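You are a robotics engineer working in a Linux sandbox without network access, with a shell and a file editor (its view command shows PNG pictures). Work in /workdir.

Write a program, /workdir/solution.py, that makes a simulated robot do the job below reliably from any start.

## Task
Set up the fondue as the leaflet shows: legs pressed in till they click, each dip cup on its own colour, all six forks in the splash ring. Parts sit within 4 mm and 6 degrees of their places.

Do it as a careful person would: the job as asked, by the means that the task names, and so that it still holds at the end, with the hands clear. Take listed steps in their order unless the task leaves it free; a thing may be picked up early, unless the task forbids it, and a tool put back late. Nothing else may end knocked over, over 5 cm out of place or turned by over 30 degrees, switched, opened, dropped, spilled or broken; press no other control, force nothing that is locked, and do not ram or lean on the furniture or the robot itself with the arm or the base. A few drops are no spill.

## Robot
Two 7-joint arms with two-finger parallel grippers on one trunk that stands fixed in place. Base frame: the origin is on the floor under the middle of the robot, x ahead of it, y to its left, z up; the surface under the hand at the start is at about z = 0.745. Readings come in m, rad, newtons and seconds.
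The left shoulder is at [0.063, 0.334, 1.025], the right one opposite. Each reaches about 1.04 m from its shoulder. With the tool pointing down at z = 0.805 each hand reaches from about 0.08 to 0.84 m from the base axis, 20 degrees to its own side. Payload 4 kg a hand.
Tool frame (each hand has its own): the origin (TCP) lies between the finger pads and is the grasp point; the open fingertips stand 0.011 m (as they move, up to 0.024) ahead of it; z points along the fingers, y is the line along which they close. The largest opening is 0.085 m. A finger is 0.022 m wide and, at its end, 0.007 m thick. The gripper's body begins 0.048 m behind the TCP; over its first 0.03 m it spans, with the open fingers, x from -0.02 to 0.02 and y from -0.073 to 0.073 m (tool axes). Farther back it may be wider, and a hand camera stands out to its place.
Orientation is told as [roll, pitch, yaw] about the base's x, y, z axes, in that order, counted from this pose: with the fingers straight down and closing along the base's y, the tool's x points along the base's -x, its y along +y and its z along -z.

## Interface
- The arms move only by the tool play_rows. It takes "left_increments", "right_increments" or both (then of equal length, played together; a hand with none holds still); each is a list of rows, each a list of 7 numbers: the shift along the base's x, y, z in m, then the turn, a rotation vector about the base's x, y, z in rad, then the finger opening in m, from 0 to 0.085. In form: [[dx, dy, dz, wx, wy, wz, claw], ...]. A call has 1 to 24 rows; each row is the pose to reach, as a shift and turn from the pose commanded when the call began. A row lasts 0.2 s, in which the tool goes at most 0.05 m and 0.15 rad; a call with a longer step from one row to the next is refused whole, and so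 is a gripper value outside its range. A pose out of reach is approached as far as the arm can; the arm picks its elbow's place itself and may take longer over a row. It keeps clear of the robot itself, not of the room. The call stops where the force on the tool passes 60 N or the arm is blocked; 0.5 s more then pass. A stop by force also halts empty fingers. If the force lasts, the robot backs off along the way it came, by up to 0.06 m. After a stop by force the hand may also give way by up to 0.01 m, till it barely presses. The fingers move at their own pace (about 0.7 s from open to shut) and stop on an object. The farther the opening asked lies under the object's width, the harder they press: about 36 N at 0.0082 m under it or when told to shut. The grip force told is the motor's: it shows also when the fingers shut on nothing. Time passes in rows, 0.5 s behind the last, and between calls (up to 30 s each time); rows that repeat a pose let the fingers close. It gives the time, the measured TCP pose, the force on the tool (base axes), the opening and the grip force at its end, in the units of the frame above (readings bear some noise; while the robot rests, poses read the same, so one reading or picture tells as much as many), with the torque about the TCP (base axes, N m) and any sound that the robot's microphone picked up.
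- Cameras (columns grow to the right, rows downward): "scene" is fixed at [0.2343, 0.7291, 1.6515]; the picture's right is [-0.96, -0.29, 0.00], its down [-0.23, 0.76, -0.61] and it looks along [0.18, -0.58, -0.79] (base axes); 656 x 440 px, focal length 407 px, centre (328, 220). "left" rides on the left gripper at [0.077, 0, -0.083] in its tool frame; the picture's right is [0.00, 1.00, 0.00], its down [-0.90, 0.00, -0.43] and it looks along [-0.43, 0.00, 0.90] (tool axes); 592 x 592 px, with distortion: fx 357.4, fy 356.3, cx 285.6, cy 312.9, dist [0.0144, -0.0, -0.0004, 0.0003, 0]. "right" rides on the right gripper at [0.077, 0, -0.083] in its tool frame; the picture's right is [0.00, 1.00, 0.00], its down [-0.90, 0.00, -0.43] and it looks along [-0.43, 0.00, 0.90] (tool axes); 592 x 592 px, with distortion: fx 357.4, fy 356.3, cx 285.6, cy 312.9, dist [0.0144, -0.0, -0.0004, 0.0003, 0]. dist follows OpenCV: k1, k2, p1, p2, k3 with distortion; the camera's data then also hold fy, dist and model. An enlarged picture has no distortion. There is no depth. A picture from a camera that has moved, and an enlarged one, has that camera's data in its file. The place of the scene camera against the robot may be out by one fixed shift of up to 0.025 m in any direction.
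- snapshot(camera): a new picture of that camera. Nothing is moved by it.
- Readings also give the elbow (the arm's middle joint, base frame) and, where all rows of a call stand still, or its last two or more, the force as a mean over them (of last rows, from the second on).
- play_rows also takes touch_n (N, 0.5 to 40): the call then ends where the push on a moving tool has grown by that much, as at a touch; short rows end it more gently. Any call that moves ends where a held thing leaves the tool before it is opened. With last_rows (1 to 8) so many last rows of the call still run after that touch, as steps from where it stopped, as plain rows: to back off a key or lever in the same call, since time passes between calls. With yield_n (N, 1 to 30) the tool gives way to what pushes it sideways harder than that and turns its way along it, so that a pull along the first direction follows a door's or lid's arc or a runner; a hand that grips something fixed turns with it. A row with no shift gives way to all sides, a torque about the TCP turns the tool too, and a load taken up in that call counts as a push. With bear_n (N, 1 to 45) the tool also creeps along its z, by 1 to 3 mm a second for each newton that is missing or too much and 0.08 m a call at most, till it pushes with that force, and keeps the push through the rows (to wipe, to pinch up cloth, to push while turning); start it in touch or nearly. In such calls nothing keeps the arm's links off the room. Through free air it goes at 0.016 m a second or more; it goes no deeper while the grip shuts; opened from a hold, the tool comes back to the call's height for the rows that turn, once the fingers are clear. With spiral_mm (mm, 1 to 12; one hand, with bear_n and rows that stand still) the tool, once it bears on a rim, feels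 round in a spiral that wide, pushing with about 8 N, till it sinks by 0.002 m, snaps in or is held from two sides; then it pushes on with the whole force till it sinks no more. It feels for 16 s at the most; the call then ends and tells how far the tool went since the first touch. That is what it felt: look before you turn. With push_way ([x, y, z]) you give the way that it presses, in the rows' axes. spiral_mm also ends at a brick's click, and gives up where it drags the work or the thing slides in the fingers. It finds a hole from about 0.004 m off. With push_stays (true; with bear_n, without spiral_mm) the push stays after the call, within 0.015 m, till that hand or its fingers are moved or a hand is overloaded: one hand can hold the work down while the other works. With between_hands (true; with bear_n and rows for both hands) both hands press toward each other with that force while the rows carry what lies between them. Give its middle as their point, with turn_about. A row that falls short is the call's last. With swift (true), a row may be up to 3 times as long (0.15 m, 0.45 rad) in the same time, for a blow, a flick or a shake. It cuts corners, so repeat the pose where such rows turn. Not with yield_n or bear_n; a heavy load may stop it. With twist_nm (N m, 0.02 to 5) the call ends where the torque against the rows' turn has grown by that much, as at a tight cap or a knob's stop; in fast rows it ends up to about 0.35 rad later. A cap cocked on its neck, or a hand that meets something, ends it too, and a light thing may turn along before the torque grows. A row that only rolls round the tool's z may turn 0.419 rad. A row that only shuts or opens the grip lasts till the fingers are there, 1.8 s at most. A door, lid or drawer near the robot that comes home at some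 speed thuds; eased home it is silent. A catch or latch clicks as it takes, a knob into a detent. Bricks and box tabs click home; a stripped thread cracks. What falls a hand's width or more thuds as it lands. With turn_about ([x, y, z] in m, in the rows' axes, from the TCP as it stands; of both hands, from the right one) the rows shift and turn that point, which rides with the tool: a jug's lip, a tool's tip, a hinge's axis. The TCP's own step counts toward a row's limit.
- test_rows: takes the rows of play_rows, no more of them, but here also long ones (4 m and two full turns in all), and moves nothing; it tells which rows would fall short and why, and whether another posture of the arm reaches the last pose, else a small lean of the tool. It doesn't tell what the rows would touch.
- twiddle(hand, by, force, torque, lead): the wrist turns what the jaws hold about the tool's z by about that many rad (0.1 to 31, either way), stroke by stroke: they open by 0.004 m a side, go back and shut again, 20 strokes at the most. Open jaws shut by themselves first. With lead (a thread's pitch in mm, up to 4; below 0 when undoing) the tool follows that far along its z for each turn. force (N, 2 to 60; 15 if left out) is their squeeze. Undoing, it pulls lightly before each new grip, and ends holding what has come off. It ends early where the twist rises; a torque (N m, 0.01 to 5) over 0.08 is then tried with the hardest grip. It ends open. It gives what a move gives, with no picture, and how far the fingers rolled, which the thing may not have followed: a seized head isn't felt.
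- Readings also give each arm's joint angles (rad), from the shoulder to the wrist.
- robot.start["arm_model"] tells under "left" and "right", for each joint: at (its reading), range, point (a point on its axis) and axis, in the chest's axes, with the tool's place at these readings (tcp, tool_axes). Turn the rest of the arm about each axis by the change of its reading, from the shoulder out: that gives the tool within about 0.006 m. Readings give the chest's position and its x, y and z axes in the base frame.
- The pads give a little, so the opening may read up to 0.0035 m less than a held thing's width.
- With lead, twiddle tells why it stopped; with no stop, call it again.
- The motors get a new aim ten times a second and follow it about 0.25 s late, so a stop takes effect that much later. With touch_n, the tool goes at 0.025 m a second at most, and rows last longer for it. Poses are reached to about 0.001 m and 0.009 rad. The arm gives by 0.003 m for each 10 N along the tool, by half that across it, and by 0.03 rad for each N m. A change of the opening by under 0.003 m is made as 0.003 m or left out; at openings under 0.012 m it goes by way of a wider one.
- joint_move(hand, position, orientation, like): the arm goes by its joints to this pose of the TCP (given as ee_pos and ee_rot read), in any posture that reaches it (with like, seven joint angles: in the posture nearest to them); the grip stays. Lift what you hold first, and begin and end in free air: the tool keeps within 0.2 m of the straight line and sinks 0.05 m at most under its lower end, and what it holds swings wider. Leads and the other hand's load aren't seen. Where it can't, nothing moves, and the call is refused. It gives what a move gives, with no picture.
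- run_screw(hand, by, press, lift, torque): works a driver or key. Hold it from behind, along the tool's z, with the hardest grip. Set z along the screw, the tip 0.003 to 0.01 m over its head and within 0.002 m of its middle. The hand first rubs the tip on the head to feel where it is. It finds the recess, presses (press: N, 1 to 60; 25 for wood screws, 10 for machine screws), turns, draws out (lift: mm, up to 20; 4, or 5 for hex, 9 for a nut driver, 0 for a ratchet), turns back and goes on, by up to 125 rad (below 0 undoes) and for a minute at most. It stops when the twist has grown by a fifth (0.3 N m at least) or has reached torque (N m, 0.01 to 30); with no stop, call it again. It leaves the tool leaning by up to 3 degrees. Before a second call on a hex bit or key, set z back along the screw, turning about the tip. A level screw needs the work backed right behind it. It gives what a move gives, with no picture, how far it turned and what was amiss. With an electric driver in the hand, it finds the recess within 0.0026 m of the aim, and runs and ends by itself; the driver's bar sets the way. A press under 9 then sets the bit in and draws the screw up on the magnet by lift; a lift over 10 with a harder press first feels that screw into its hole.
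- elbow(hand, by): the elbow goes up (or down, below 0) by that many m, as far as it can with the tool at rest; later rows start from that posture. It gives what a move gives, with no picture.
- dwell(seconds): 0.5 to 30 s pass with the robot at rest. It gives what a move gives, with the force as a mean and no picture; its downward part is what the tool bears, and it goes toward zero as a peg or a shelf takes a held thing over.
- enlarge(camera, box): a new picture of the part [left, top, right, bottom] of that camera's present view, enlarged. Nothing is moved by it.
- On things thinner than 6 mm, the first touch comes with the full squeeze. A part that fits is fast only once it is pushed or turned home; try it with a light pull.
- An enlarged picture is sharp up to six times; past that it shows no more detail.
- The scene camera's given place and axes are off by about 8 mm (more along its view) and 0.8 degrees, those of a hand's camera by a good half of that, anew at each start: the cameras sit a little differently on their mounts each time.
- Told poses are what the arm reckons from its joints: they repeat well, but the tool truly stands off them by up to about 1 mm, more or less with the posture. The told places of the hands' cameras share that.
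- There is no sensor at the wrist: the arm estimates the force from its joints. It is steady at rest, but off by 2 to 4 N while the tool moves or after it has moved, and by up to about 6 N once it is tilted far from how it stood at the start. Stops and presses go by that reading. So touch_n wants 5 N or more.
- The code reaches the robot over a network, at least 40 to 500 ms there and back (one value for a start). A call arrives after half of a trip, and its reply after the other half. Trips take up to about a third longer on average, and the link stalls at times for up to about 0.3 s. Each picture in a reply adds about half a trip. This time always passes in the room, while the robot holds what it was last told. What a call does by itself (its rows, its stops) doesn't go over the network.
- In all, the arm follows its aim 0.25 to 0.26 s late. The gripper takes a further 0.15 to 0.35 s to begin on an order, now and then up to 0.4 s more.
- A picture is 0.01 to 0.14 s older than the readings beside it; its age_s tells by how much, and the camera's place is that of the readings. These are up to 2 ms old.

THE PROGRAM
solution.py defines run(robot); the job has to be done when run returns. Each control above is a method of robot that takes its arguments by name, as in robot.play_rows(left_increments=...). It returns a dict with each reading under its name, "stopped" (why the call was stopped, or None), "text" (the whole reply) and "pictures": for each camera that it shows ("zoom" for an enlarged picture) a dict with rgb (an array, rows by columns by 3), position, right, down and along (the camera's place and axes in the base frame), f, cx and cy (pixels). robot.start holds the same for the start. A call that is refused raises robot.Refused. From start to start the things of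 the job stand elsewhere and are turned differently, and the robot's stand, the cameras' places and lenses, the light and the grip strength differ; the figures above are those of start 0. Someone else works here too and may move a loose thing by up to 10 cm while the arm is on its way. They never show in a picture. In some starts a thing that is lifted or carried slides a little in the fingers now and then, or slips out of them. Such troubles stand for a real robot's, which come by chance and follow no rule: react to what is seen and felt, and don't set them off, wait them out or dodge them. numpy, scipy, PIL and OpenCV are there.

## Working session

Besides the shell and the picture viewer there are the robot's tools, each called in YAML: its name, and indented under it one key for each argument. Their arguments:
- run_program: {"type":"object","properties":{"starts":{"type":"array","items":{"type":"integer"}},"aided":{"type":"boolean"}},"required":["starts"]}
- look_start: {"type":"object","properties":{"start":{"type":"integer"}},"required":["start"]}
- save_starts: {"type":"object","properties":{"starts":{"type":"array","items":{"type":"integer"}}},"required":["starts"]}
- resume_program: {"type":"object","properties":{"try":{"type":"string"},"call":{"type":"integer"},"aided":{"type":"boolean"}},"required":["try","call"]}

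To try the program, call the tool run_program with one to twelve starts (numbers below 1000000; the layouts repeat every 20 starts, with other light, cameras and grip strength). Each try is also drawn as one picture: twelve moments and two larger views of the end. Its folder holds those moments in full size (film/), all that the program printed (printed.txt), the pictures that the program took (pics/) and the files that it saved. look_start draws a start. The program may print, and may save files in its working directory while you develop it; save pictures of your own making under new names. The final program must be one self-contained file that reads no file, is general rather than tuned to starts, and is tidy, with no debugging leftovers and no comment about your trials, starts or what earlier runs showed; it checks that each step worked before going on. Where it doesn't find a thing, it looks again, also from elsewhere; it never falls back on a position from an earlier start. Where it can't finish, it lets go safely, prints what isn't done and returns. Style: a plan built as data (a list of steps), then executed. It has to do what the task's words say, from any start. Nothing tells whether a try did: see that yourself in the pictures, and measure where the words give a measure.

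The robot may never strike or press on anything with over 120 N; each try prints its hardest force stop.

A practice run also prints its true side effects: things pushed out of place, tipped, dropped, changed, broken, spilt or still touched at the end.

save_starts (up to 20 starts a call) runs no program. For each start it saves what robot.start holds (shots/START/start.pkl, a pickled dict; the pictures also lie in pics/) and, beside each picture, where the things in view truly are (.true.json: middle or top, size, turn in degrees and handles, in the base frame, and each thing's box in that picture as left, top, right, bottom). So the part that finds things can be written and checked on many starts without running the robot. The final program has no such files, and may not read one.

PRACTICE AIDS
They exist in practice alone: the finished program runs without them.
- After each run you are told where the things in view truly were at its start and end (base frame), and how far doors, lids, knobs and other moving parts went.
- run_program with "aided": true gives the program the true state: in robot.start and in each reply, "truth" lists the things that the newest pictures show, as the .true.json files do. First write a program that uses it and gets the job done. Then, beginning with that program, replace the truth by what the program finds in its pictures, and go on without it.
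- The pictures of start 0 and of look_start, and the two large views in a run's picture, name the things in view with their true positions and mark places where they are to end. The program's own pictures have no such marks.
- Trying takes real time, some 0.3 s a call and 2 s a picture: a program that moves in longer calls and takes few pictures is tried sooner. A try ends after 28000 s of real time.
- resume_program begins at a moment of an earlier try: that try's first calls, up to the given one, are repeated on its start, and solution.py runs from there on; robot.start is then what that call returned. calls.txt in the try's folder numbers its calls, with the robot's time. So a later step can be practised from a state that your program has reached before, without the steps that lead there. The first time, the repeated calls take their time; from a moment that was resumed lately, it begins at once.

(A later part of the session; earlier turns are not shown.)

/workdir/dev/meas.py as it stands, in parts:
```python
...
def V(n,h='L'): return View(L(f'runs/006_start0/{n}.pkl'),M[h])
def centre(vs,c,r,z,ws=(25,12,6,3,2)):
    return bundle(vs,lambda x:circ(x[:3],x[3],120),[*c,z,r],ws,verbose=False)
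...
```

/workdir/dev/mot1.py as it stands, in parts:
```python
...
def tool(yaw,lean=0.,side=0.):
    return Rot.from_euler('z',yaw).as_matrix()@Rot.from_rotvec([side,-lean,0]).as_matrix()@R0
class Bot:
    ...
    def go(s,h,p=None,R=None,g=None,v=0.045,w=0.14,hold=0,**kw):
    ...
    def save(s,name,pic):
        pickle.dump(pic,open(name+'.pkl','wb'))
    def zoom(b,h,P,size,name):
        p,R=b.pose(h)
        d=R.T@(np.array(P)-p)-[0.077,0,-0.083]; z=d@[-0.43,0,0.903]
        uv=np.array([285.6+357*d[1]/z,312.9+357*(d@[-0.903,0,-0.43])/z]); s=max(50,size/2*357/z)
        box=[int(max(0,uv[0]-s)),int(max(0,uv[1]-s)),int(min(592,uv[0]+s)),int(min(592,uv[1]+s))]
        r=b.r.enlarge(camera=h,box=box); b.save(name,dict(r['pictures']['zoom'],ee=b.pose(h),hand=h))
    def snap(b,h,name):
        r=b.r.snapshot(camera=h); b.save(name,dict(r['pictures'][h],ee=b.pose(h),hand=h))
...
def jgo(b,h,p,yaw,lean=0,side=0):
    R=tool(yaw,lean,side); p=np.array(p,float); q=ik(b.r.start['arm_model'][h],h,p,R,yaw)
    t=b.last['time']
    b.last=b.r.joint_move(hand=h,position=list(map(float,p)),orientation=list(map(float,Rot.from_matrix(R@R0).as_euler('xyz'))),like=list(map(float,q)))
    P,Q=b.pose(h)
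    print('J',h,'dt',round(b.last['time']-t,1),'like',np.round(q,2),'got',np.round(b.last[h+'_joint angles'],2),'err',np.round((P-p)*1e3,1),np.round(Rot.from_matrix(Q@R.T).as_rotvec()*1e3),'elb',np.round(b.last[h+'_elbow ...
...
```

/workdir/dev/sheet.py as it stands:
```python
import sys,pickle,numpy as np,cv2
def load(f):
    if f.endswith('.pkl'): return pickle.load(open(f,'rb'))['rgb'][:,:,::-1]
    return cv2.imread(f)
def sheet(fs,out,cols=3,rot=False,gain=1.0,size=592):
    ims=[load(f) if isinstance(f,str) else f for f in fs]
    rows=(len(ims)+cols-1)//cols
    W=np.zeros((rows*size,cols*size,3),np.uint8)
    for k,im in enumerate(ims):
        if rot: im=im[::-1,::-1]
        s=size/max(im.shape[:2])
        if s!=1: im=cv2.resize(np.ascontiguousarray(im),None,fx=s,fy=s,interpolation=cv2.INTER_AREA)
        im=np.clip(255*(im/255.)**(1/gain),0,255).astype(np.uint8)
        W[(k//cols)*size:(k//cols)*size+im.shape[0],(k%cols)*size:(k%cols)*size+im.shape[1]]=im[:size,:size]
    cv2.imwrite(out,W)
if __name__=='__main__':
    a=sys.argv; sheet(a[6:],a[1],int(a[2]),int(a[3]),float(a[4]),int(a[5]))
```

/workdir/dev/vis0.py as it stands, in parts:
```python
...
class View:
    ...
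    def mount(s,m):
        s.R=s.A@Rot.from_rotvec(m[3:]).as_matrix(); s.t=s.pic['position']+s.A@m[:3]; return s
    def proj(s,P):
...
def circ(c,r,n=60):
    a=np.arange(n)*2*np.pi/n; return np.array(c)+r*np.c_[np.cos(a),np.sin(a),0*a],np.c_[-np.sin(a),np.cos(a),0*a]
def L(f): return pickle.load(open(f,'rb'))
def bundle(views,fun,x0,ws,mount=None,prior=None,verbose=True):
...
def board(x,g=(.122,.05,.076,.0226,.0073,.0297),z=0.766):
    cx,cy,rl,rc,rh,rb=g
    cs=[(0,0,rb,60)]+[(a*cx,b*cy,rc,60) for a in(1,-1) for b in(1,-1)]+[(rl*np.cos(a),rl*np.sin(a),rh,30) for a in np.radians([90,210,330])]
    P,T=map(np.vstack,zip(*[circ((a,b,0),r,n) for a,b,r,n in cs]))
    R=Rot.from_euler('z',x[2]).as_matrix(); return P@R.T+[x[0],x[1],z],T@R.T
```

```bash
cd /workdir; cat > /tmp/t.py <<'E'
import sys,glob; sys.path.insert(0,'dev')
from vis0 import *
from mot1 import rmat
N=np.array([[0,1,0],[-.9028,0,-.43],[-.43,0,.9028]]).T
for run in ('004_start6','006_start0'):
  for h in ('left','right'):
    A=[];b=[];ps=[]
    for f in sorted(glob.glob(f'runs/{run}/*.pkl')):
        p=L(f)
        if p['hand']!=h: continue
        R=np.array([p['right'],p['down'],p['along']]).T@N.T
        A.append(np.c_[R,np.eye(3)]); b.append(p['position']-p['ee'][0]); ps.append((f,p['ee'][0],R))
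    x=np.linalg.lstsq(np.vstack(A),np.concatenate(b),rcond=1e-3)[0]; r=(np.concatenate(b)-np.vstack(A)@x).reshape(-1,3)
    print(run,h,x*1e3,r.std(0)*1e3)
    if run[2]=='6':
        for (f,q,R),bb in zip(ps,b): print('   ',f.split('/')[-1],q,'yaw',np.degrees(np.arctan2(-R[1,0],-R[0,0])).round(),(bb-R@[.077,0,-.083])*1e3)
E
python3 /tmp/t.py
```

```text
004_start6 left [ 76.9    0.1  -83.54   0.67   1.9   -1.95] [0.07 0.14 0.07]
004_start6 right [ 77.41  -0.27 -41.44  -0.78   1.65  40.73] [0.09 0.08 0.16]
006_start0 left [ 76.88   0.01 -83.32   0.49  -1.57  -1.48] [0.19 0.11 0.15]
    L0.pkl [0.32 0.01 1.01] yaw 0.0 [ 0.39 -1.39 -1.41]
    L1.pkl [ 0.38 -0.04  0.95] yaw 74.0 [ 0.38 -1.66 -1.1 ]
    L2.pkl [ 0.44 -0.01  0.95] yaw 155.0 [ 0.22 -1.41 -0.99]
    L3.pkl [0.4  0.03 1.  ] yaw 75.0 [ 0.62 -1.23 -1.14]
    blue0.pkl [0.61 0.17 0.91] yaw 33.0 [ 0.69 -1.34 -1.09]
    blue1.pkl [0.56 0.15 0.88] yaw 33.0 [ 0.88 -1.68 -0.99]
    blue2.pkl [0.45 0.13 0.91] yaw 10.0 [ 0.56 -1.58 -1.27]
    burner0.pkl [0.29 0.3  0.9 ] yaw 39.0 [ 0.64 -1.3  -1.32]
    burner1.pkl [0.25 0.27 0.88] yaw 39.0 [ 0.63 -1.51 -1.15]
    legs0.pkl [0.58 0.3  0.93] yaw 45.0 [ 0.93 -1.48 -1.45]
    legs1.pkl [0.55 0.26 0.91] yaw 45.0 [ 0.39 -1.65 -1.07]
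    legs2.pkl [0.44 0.23 0.94] yaw 22.0 [ 0.5  -1.44 -1.25]
    reg0.pkl [0.42 0.26 0.9 ] yaw 36.0 [ 1.   -1.34 -1.38]
    reg1.pkl [0.38 0.23 0.87] yaw 36.0 [ 0.3  -1.58 -1.3 ]
    ring0.pkl [0.34 0.44 0.89] yaw 68.0 [ 0.54 -1.41 -1.33]
    ring1.pkl [0.32 0.39 0.87] yaw 68.0 [ 0.48 -1.45 -1.13]
    splash0.pkl [0.59 0.52 0.9 ] yaw 69.0 [ 0.3  -1.34 -0.92]
    splash1.pkl [0.57 0.47 0.87] yaw 68.0 [ 0.45 -1.49 -1.04]
    splash2.pkl [0.49 0.4  0.9 ] yaw 46.0 [ 0.77 -1.48 -1.13]
006_start0 right [ 76.81   0.05 -82.97   0.67  -0.31  -0.64] [0.1  0.12 0.21]
    R0.pkl [0.32 0.   1.01] yaw 6.0 [ 0.88 -0.12 -0.84]
    R1.pkl [0.38 0.06 0.95] yaw -74.0 [ 0.7 -0.3 -0.5]
    R2.pkl [0.44 0.04 0.95] yaw -137.0 [ 0.48 -0.4  -0.71]
    R3.pkl [ 0.4  -0.01  1.  ] yaw -75.0 [ 0.96 -0.6  -0.81]
    forks0.pkl [ 0.56 -0.28  1.07] yaw -45.0 [ 0.87 -0.46 -0.81]
    forks1.pkl [ 0.54 -0.22  1.06] yaw -79.0 [ 0.73 -0.61 -0.44]
    forks2.pkl [ 0.44 -0.2   1.05] yaw -34.0 [ 0.9  -0.55 -0.9 ]
    pot0.pkl [ 0.37 -0.25  1.  ] yaw -36.0 [ 0.68 -0.23 -0.38]
    pot1.pkl [ 0.35 -0.19  0.99] yaw -70.0 [ 0.86 -0.43 -0.94]
    pot2.pkl [ 0.25 -0.19  0.99] yaw -24.0 [ 0.8  -0.39 -0.43]
```

```bash
cd /workdir; python3 - <<'E'
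s=open('dev/vis0.py').read()
s=s.replace("s.t=s.pic['position']+s.A@m[:3]","s.t=s.pic['ee'][0]+s.A@(np.array([[0,1,0],[-.9028,0,-.43],[-.43,0,.9028]])@[.077,0,-.083]+m[:3])")
open('dev/vis0.py','w').write(s)
E
cat > /tmp/t.py <<'E'
import sys; sys.path.insert(0,'dev')
from vis0 import *
g0=[.122,.05,.076,.0227,.0073,.0297]
M={}
for h in 'LR':
    vs=[View(L(f'runs/006_start0/{h}{k}.pkl')) for k in range(4)]
    x=np.r_[.397,.009,np.radians(-93),np.zeros(6),.7655]
    pr=lambda x:[(x[2]-np.radians(-93))*1e3]
    x=bundle(vs,lambda x:board(x,g0,x[9]),x,[16,12,8,5,3,2,2],lambda x,v:v.mount(x[3:9]),pr)
    print(h,x[:2]*1e3,np.degrees(x[2]).round(2),'mount',x[3:9]*1e3,'z',x[9:]*1e3); M[h]=x[3:9]
    for v in vs:
        v.mount(x[3:9]); y=bundle([v],lambda y:board(y,g0,y[3]),np.r_[x[:3],x[9]],[2,2],verbose=False); print('    ',(y-np.r_[x[:3],x[9]])*1e3)
pickle.dump(M,open('dev/mount0.pkl','wb'))
from meas import *
def multi(n,k,h,c,circles):
    vs=[V(f'{n}{i}',h) for i in range(k)]
    c=bundle(vs[:1],lambda x:circ([*x[:2],.745+circles[0][1]/1e3],circles[0][0]/1e3,120),c,(16,8,4),verbose=False)
    out=[]
    for r,z in circles:
        x=centre(vs,c,r/1e3,.745+z/1e3,(4,3,2,2)); out.append((x-[0,0,.745,0])*1e3)
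    print(n,*out)
multi('blue',3,'L',(.579,.154),[(27,40),(23.5,40)])
multi('burner',2,'L',(.266,.283),[(28.8,34),(26.5,34)])
multi('reg',2,'L',(.391,.237),[(29,10),(13.7,21),(11.4,21)])
multi('ring',2,'L',(.327,.395),[(60,12),(53.6,12)])
multi('splash',3,'L',(.581,.489),[(68,10),(25.8,23),(28.2,23)])
multi('pot',3,'R',(.299,-.242),[(65.5,85),(67,85),(64,85)])
ims=[]
for n,b in (('pot0',(100,60)),('pot2',(0,150)),('pot1',(150,0))):
    im=L(f'runs/006_start0/{n}.pkl')['rgb'][b[1]:b[1]+250,b[0]:b[0]+250]; ims.append(cv2.resize(np.clip(im*2.,0,255).astype(np.uint8),None,fx=2,fy=2,interpolation=cv2.INTER_CUBIC))
cv2.imwrite('/tmp/a.png',np.hstack(ims)[:,:,::-1])
E
python3 /tmp/t.py
```

```text
n 1561 med 0.094
L [397.39   8.8 ] -92.98 mount [ -0.2    0.6  -10.15   1.19   1.09   6.86] z [766.]
     [-0.03 -0.    0.04  0.21]
     [-0.1  -0.01  0.28 -0.14]
     [-0.03  0.07 -0.02 -0.12]
     [ 0.03 -0.01  0.06  0.07]
n 1556 med 0.146
R [397.56  10.38] -93.83 mount [-1.9  -1.16  1.58  0.12 -2.42 10.04] z [765.72]
     [-0.01 -0.03 -1.    0.14]
     [-0.08  0.   -0.51 -0.19]
     [-0.06 -0.06  0.24 -0.12]
     [0.13 0.   1.14 0.35]
blue [579.57 153.69  40.38  26.92] [579.56 153.69  40.4   23.37]
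burner [267.21 283.43  33.55  28.67] [267.21 283.42  33.61  26.52]
reg [391.28 236.65  10.03  28.93] [391.28 236.66  20.51  13.62] [391.28 236.67  20.49  11.37]
ring [327.46 395.39  11.    60.15] [327.46 395.4   11.42  53.57]
splash [582.25 489.77   9.94  68.  ] [582.28 489.79  22.87  25.74] [582.02 489.82  22.55  28.3 ]
pot [ 298.3  -241.25   83.97   65.04] [ 297.61 -240.27   86.67   65.21] [ 298.31 -241.24   83.95   65.04]
```

View /tmp/a.png

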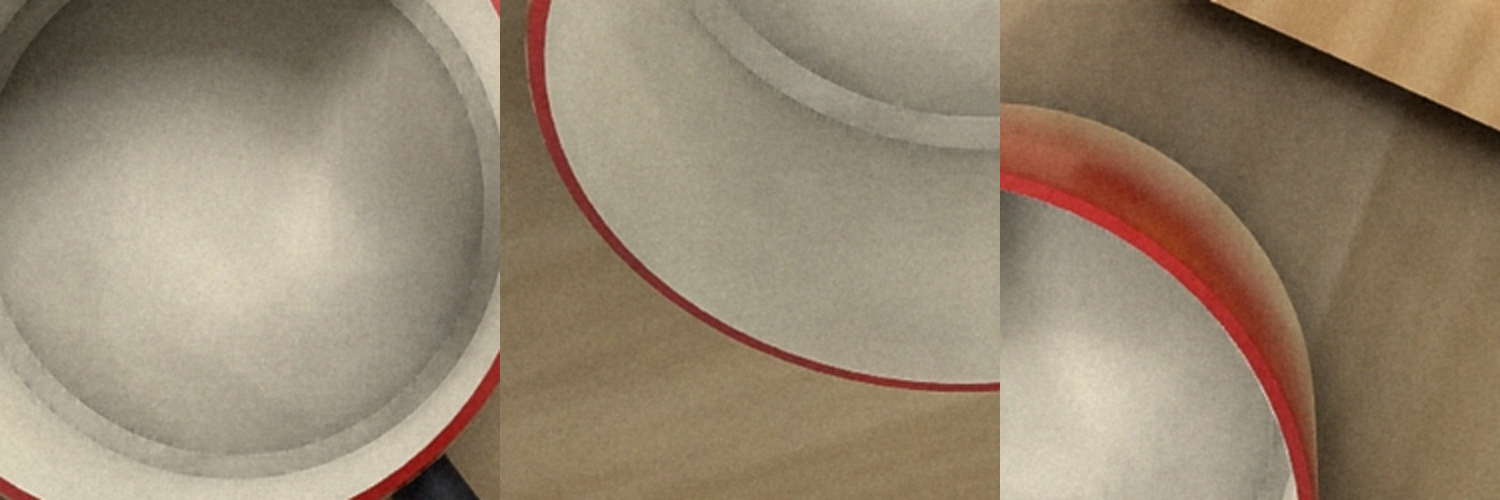

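```bash
cd /workdir
cat dev/mot1.py > solution.py; cat >> solution.py <<'E'
def run(robot):
    import io,contextlib
    with open('log.txt','w') as f, contextlib.redirect_stdout(f): main(robot)
def rows(b,h,R,tag='',**kw):
    b.last=b.r.play_rows(**{h+'_increments':[[*map(float,r),0,0,0,b.g[h]] for r in R]},**kw); show(b,h,tag)
def show(b,h,tag):
    r=b.last; extra=[l for l in r['text'].split('\n') if not l.startswith(('hardest','stops so','left_','right_','chest','time','left joints','right joints'))]
    print(tag,r['time'],r[h+'_ee_pos'],r[h+'_ee_rot'],'F',r[h+'_contact_force'],r[h+'_ft_torque'],r[h+'_gripper_width'],r[h+'_finger_force'],extra or '')
def grip(b,h,g): b.g[h]=g; rows(b,h,[[0,0,0]],'grip')
def dz(b,h,d,n,tag='',**kw): rows(b,h,[[0,0,d*(i+1)/n] for i in range(n)],tag,**kw)
def main(robot):
    b=Bot(robot); h='left'
    b.jgo('right',[0.40,-0.3,1.1],-0.8)
    b.jgo(h,[0.5115,0.281,0.9],0.5)
    for k in range(3): rows(b,h,[[0,0,0]],'zero')
    b.last=robot.dwell(seconds=1); show(b,h,'dwell')
    for k in range(4): rows(b,h,[[0.0003,0,0]],'+.3x')
    for k in range(4): rows(b,h,[[-0.0003,0,0]]*3,'-.3x held')
    for k in range(2): dz(b,h,-0.01,5,'down10')
    for k in range(2): dz(b,h,0.01,5,'up10')
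    for k in range(2): rows(b,h,[[0,0,-0.005],[0,0,-0.01]]+[[0,0,-0.01]]*4,'down10 held')
    grip(b,h,0.035)
    b.go(h,[0.5115,0.281,0.86],tool(0.5)); b.zoom(h,[0.5115,0.281,0.79],0.12,'leg_pre')
    b.go(h,[0.5115,0.281,0.812],tool(0.5),v=0.01); grip(b,h,0); b.zoom(h,[0.5115,0.281,0.79],0.12,'leg_grip')
    dz(b,h,0.06,6,'lift'); b.zoom(h,[0.5115,0.281,0.85],0.12,'leg_up'); b.snap(h,'leg_snap')
    a=np.radians(-93+90); H=np.array([.3974+.076*np.cos(a),.0088+.076*np.sin(a)])
    b.go(h,[.5115,.281,0.93],tool(0.5)); b.go(h,[*H,0.93],tool(0.0)); b.go(h,[*H,0.845],tool(0.0),v=.02); b.go(h,[*H,0.845],tool(0.0)); b.zoom(h,[*H,0.79],0.12,'leg_hover')
    for k in range(3):
        dz(b,h,-0.03,15,'in',touch_n=7)
        if b.last['stopped']: break
    for k in range(6): dz(b,h,-0.002,2,'press')
    b.zoom(h,[*H,0.79],0.12,'leg_in')
    grip(b,h,0.035); dz(b,h,0.08,4); b.zoom(h,[*H,0.79],0.12,'leg_done')
    # ring
    C=np.array([.3274,.3953]); a=np.radians(150.4); G=C+.056*np.array([np.cos(a),np.sin(a)]); yaw=a-np.pi/2
    b.go(h,[*H,0.96]); b.jgo(h,[*G,0.92],yaw); b.go(h,[*G,.79],tool(yaw)); b.go(h,[*G,.7715],tool(yaw),v=.01); grip(b,h,0); b.snap(h,'ring_grip')
    dz(b,h,0.05,5,'lift'); b.last=robot.dwell(seconds=1); show(b,h,'ring'); b.snap(h,'ring_up')
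    dz(b,h,-0.05,10,'down'); grip(b,h,0.035); dz(b,h,0.15,5)
    # pot
    h='right'; C=np.array([.2985,-.242]); a=np.radians(45); G=C+.066*np.array([np.cos(a),np.sin(a)]); yaw=a-np.pi/2
    grip(b,h,0.035); b.jgo(h,[*G,0.95],yaw); b.go(h,[*G,.86],tool(yaw)); b.go(h,[*G,.822],tool(yaw),v=.01); grip(b,h,0); b.snap(h,'pot_grip')
    dz(b,h,0.05,10,'lift'); b.last=robot.dwell(seconds=1); show(b,h,'pot'); b.snap(h,'pot_up')
    b.jgo('left',[0.25,0.05,0.9],-0.3+0*1.57,0,0) if 0 else None
    r=robot.enlarge(camera='scene',box=[335,70,445,180]); b.save('pot_scene',r['pictures']['zoom'])
    b.last=robot.dwell(seconds=3); b.snap(h,'pot_up2')
    dz(b,h,-0.05,10,'down'); grip(b,h,0.035); dz(b,h,0.15,5)
    # fork
    F=np.array([.5235,-.2335]); b.go(h,[*G,1.05]); b.jgo(h,[*F,1.0],-0.3,0.3); b.zoom(h,[*F,.9],.12,'fork_pre'); b.go(h,[*F,.925],tool(-0.3,0.3),v=.01); grip(b,h,0); b.zoom(h,[*F,.89],.14,'fork_grip')
    dz(b,h,0.1,10,'lift'); dz(b,h,0.1,5,'lift'); b.zoom(h,[*F,1.03],.22,'fork_up'); b.zoom(h,[*F,.97],.06,'fork_tip')
    r=robot.enlarge(camera='scene',box=[280,0,390,110]); b.save('fork_scene',r['pictures']['zoom'])
    dz(b,h,-0.1,5,'down'); dz(b,h,-0.1,20,'down',touch_n=7); grip(b,h,0.035); dz(b,h,0.1,5)
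E
```

```text
(no output)
```

run_program:
  starts: [0]

```text
start 0: the program ran to its end; ended at 113 s after 87 calls; force stops 0; side effects: none; picture: runs/007_start0/film.png
truly, at the start (base frame, m): fondue board middle [0.397, 0.009, 0.755], turned -93.0 degrees; burner cup middle [0.266, 0.283, 0.762], turned -99.0 degrees; flame regulator middle [0.391, 0.237, 0.756], turned 18.0 degrees; pot ring middle [0.327, 0.408, 0.751], turned 1.0 degrees; fondue pot middle [0.339, -0.243, 0.787], turned 1.0 degrees; splash ring middle [0.581, 0.489, 0.756], turned 43.0 degrees; fondue fork middle [0.523, -0.234, 0.842], turned -83.0 degrees; fondue fork middle [0.528, -0.278, 0.842], turned -83.0 degrees; fondue fork middle [0.533, -0.323, 0.842], turned -83.0 degrees; fondue fork middle [0.573, -0.228, 0.842], turned -83.0 degrees; fondue fork middle [0.578, -0.273, 0.842], turned -83.0 degrees; fondue fork middle [0.583, -0.317, 0.842], turned -83.0 degrees; green dip cup middle [0.594, -0.032, 0.765], turned -90.0 degrees; yellow dip cup middle [0.583, 0.052, 0.765], turned -106.0 degrees; blue dip cup middle [0.579, 0.154, 0.765], turned -67.0 degrees; white dip cup middle [0.557, -0.135, 0.765], turned 106.0 degrees
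truly, at the end (base frame, m): fondue board middle [0.397, 0.009, 0.755], turned -93.0 degrees; burner cup middle [0.266, 0.283, 0.762], turned -99.0 degrees; flame regulator middle [0.391, 0.237, 0.756], turned 18.0 degrees; pot ring middle [0.327, 0.409, 0.751], turned 2.0 degrees; fondue pot middle [0.339, -0.241, 0.787], turned 1.0 degrees; splash ring middle [0.581, 0.489, 0.756], turned 43.0 degrees; fondue fork middle [0.523, -0.234, 0.842], turned -99.0 degrees; fondue fork middle [0.528, -0.278, 0.842], turned -83.0 degrees; fondue fork middle [0.533, -0.323, 0.842], turned -83.0 degrees; fondue fork middle [0.573, -0.228, 0.842], turned -83.0 degrees; fondue fork middle [0.578, -0.273, 0.842], turned -83.0 degrees; fondue fork middle [0.583, -0.317, 0.842], turned -83.0 degrees; green dip cup middle [0.594, -0.032, 0.765], turned -90.0 degrees; yellow dip cup middle [0.583, 0.052, 0.765], turned -106.0 degrees; blue dip cup middle [0.579, 0.154, 0.765], turned -67.0 degrees; white dip cup middle [0.557, -0.135, 0.765], turned 106.0 degrees
```

```bash
cd /workdir/runs/007*; grep -v "^J\|^left t\|^right t" log.txt | tr -d ',' | cut -c1-330; python3 ../../dev/sheet.py /tmp/a.png 5 1 1.4 380 leg_{pre,grip,up,hover,in,done}.pkl ring_*.pkl pot_{grip,up,scene}.pkl fork_{grip,up,tip,scene}.pkl
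```

```text
zero 7.1 [0.512 0.2813 0.9003] [0.002 -0.002 0.499] F [0.0 0.1 0.8] [0.06 -0.04 0.11] 0.0851 0.1 
zero 7.9 [0.512 0.2812 0.9003] [0.002 -0.002 0.499] F [-0.2 0.0 0.7] [0.07 -0.04 0.12] 0.0851 0.0 
zero 8.6 [0.512 0.2812 0.9003] [0.002 -0.002 0.499] F [0.1 0.1 0.6] [0.07 -0.01 0.11] 0.0851 0.1 
dwell 10.2 [0.512 0.2812 0.9003] [0.002 -0.002 0.499] F [0.0 0.0 0.8] [0.08 -0.02 0.12] 0.0851 0.1 
+.3x 11.0 [0.512 0.2812 0.9003] [0.002 -0.002 0.499] F [-0.1 0.2 0.6] [0.06 -0.05 0.13] 0.0851 0.1 
+.3x 11.8 [0.512 0.2812 0.9003] [0.002 -0.002 0.499] F [0.0 0.1 0.8] [0.07 -0.02 0.11] 0.0851 0.0 
+.3x 12.6 [0.512 0.2812 0.9003] [0.002 -0.002 0.499] F [-0.1 0.2 0.5] [0.04 -0.04 0.12] 0.0851 0.0 
+.3x 13.3 [0.5129 0.2814 0.9001] [0.002 -0.002 0.499] F [-0.5 -0.6 0.3] [0.08 -0.04 0.06] 0.0851 0.0 
-.3x held 14.5 [0.5129 0.2814 0.9002] [0.002 -0.002 0.499] F [-0.8 -0.5 0.6] [0.06 -0.09 0.07] 0.0851 0.0 
-.3x held 15.7 [0.5117 0.2811 0.9004] [0.002 -0.002 0.499] F [-1.1 0.1 0.2] [0.04 -0.18 0.03] 0.0851 0.1 
-.3x held 16.9 [0.5117 0.2811 0.9003] [0.002 -0.002 0.499] F [-1.1 -0.2 0.3] [0.06 -0.2 0.05] 0.0851 0.1 
-.3x held 18.1 [0.5117 0.2811 0.9003] [0.002 -0.002 0.499] F [-1.1 -0.1 0.4] [0.06 -0.21 0.03] 0.0851 0.0 
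down10 19.6 [0.511 0.2811 0.8895] [0.002 -0.002 0.499] F [0.3 0.5 1.4] [0.01 -0.05 0.0] 0.0851 0.1 
down10 21.2 [0.5116 0.281 0.8798] [0.002 -0.002 0.499] F [-0.5 0.1 1.4] [0.12 0.0 -0.03] 0.0851 0.1 
up10 22.8 [0.5111 0.281 0.8899] [0.002 -0.002 0.499] F [-0.9 0.9 -1.3] [-0.04 -0.03 0.0] 0.0851 0.0 
up10 24.5 [0.512 0.281 0.9003] [0.002 -0.004 0.499] F [0.1 -0.9 -0.8] [0.14 0.01 -0.16] 0.0851 0.0 
down10 held 26.2 [0.5111 0.281 0.8898] [0.002 -0.002 0.499] F [0.5 1.1 1.3] [-0.15 0.07 0.04] 0.0851 0.1 
down10 held 28.0 [0.5115 0.2811 0.8805] [0.002 -0.002 0.499] F [0.1 -0.1 1.8] [0.12 -0.06 0.1] 0.0851 0.1 
grip 29.6 [0.5115 0.281 0.8806] [0.002 -0.002 0.499] F [0.0 0.1 1.7] [0.1 -0.07 0.09] 0.035 0.0 
grip 33.5 [0.5115 0.2807 0.8122] [0.003 0.002 0.499] F [0.3 0.2 3.2] [0.08 0.06 0.07] 0.0141 35.7 
lift 35.4 [0.5119 0.2808 0.8723] [0.002 0.0 0.501] F [-1.0 -0.7 -2.4] [0.23 -0.27 -0.01] 0.0137 36.0 
in 44.8 [0.4735 0.0048 0.8228] [-0.002 -0.002 -0.002] F [-0.3 0.5 1.6] [0.12 -0.1 0.02] 0.0137 36.6 ["stopped in row 15 (left hand): the force on the tool changed by as much as was asked; the commanded pose now lies on the row's line as far along as the tool got"]
press 45.8 [0.4733 0.0047 0.8228] [-0.002 -0.003 -0.002] F [0.8 0.9 4.7] [0.19 -0.04 0.0] 0.0137 35.8 
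press 46.8 [0.4736 0.0046 0.8227] [-0.002 -0.002 -0.002] F [-1.2 1.5 8.9] [0.24 -0.02 0.01] 0.0137 35.1 
press 47.7 [0.4737 0.0044 0.8226] [0.0 -0.003 -0.002] F [-1.1 2.3 12.2] [0.29 0.0 0.01] 0.0137 35.7 
press 48.7 [0.4738 0.0043 0.8225] [0.0 -0.003 -0.002] F [-1.8 2.9 15.4] [0.37 0.04 0.01] 0.0137 35.8 
press 49.7 [0.4741 0.0047 0.8217] [-0.002 -0.003 -0.002] F [-2.0 4.1 18.0] [0.21 0.14 0.04] 0.0137 36.0 ['heard: snap']
press 50.7 [0.4741 0.0047 0.8216] [-0.002 -0.003 -0.002] F [-2.9 4.2 21.1] [0.23 0.18 0.07] 0.0137 36.0 
grip 52.4 [0.4742 0.0047 0.8216] [-0.002 -0.002 -0.002] F [0.0 -0.5 1.3] [0.04 -0.01 0.04] 0.0353 0.1 
 53.8 [0.4733 0.0044 0.8915] [-0.002 -0.002 -0.002] F [-2.4 0.8 -1.1] [-0.04 -0.41 0.01] 0.0353 0.0 
grip 61.5 [0.2791 0.4232 0.7718] [-0.005 0.002 1.058] F [-0.8 0.8 1.7] [-0.21 -0.08 0.09] 0.0087 35.7 
lift 63.2 [0.2786 0.4235 0.8221] [-0.003 0.004 1.056] F [-0.9 0.4 -2.4] [0.03 -0.08 -0.08] 0.0087 36.7 
ring 64.8 [0.2787 0.4236 0.8218] [-0.003 0.004 1.058] F [-1.1 0.0 -2.6] [0.14 -0.11 -0.07] 0.0087 35.9 
down 67.5 [0.2789 0.4237 0.7717] [-0.005 0.004 1.058] F [-0.2 0.3 -1.0] [0.13 -0.05 -0.04] 0.0087 35.5 
grip 68.7 [0.2787 0.4237 0.7718] [-0.005 0.004 1.058] F [-0.6 0.5 -0.3] [0.03 -0.13 -0.03] 0.035 0.1 
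 70.4 [0.2785 0.4231 0.9224] [-0.005 0.002 1.058] F [-0.2 0.0 -0.3] [-0.04 -0.04 -0.09] 0.035 0.0 
grip 72.2 [0.3998 -0.3 1.1] [-0.002 0.002 -0.798] F [0.1 0.6 -1.7] [-0.1 0.03 0.02] 0.035 0.0 
grip 78.4 [0.3453 -0.1958 0.8227] [-0.002 0.0 -0.778] F [0.6 -0.6 -1.3] [-0.1 0.05 0.15] 0.0034 32.4 
lift 81.1 [0.3456 -0.1954 0.8721] [0.007 0.002 -0.782] F [0.5 0.1 -7.2] [0.17 -0.08 -0.03] 0.0034 32.4 
pot 82.7 [0.3456 -0.1954 0.8719] [0.005 0.002 -0.782] F [0.5 0.1 -7.2] [0.19 -0.1 -0.03] 0.0034 32.5 
down 89.2 [0.3455 -0.1952 0.8228] [-0.002 0.0 -0.782] F [-0.2 0.0 -1.5] [0.08 0.07 0.17] 0.0034 32.6 
grip 90.4 [0.3455 -0.1951 0.8219] [-0.002 0.0 -0.782] F [0.0 0.7 1.7] [-0.17 -0.04 -0.07] 0.035 0.1 
 92.0 [0.3452 -0.1956 0.9731] [0.002 0.0 -0.782] F [0.1 -0.3 -2.5] [-0.15 0.16 -0.02] 0.035 0.0 
grip 98.8 [0.523 -0.2334 0.9251] [0.0 -0.299 -0.302] F [1.3 -1.6 1.0] [0.22 0.18 0.21] 0.0137 35.6 
lift 101.5 [0.5229 -0.2334 1.025] [0.002 -0.298 -0.3] F [0.9 1.1 -1.5] [-0.27 -0.16 -0.14] 0.0137 36.2 
lift 103.1 [0.5228 -0.2332 1.1244] [0.0 -0.298 -0.302] F [0.1 0.3 -1.0] [-0.13 -0.03 0.03] 0.0137 36.5 
down 105.1 [0.5234 -0.2333 1.0244] [0.002 -0.298 -0.302] F [0.2 0.2 1.0] [0.0 0.22 0.07] 0.0137 35.6 
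down 109.7 [0.5229 -0.2333 0.9253] [0.0 -0.298 -0.3] F [0.7 1.2 1.8] [-0.27 0.21 0.09] 0.0137 35.8 
grip 111.2 [0.5229 -0.2333 0.9253] [0.0 -0.298 -0.3] F [0.7 1.2 1.8] [-0.28 0.22 0.08] 0.035 0.0 
 112.8 [0.5222 -0.2332 1.0252] [0.002 -0.298 -0.3] F [-0.1 -1.1 0.4] [0.02 -0.1 0.06] 0.035 0.0 
```

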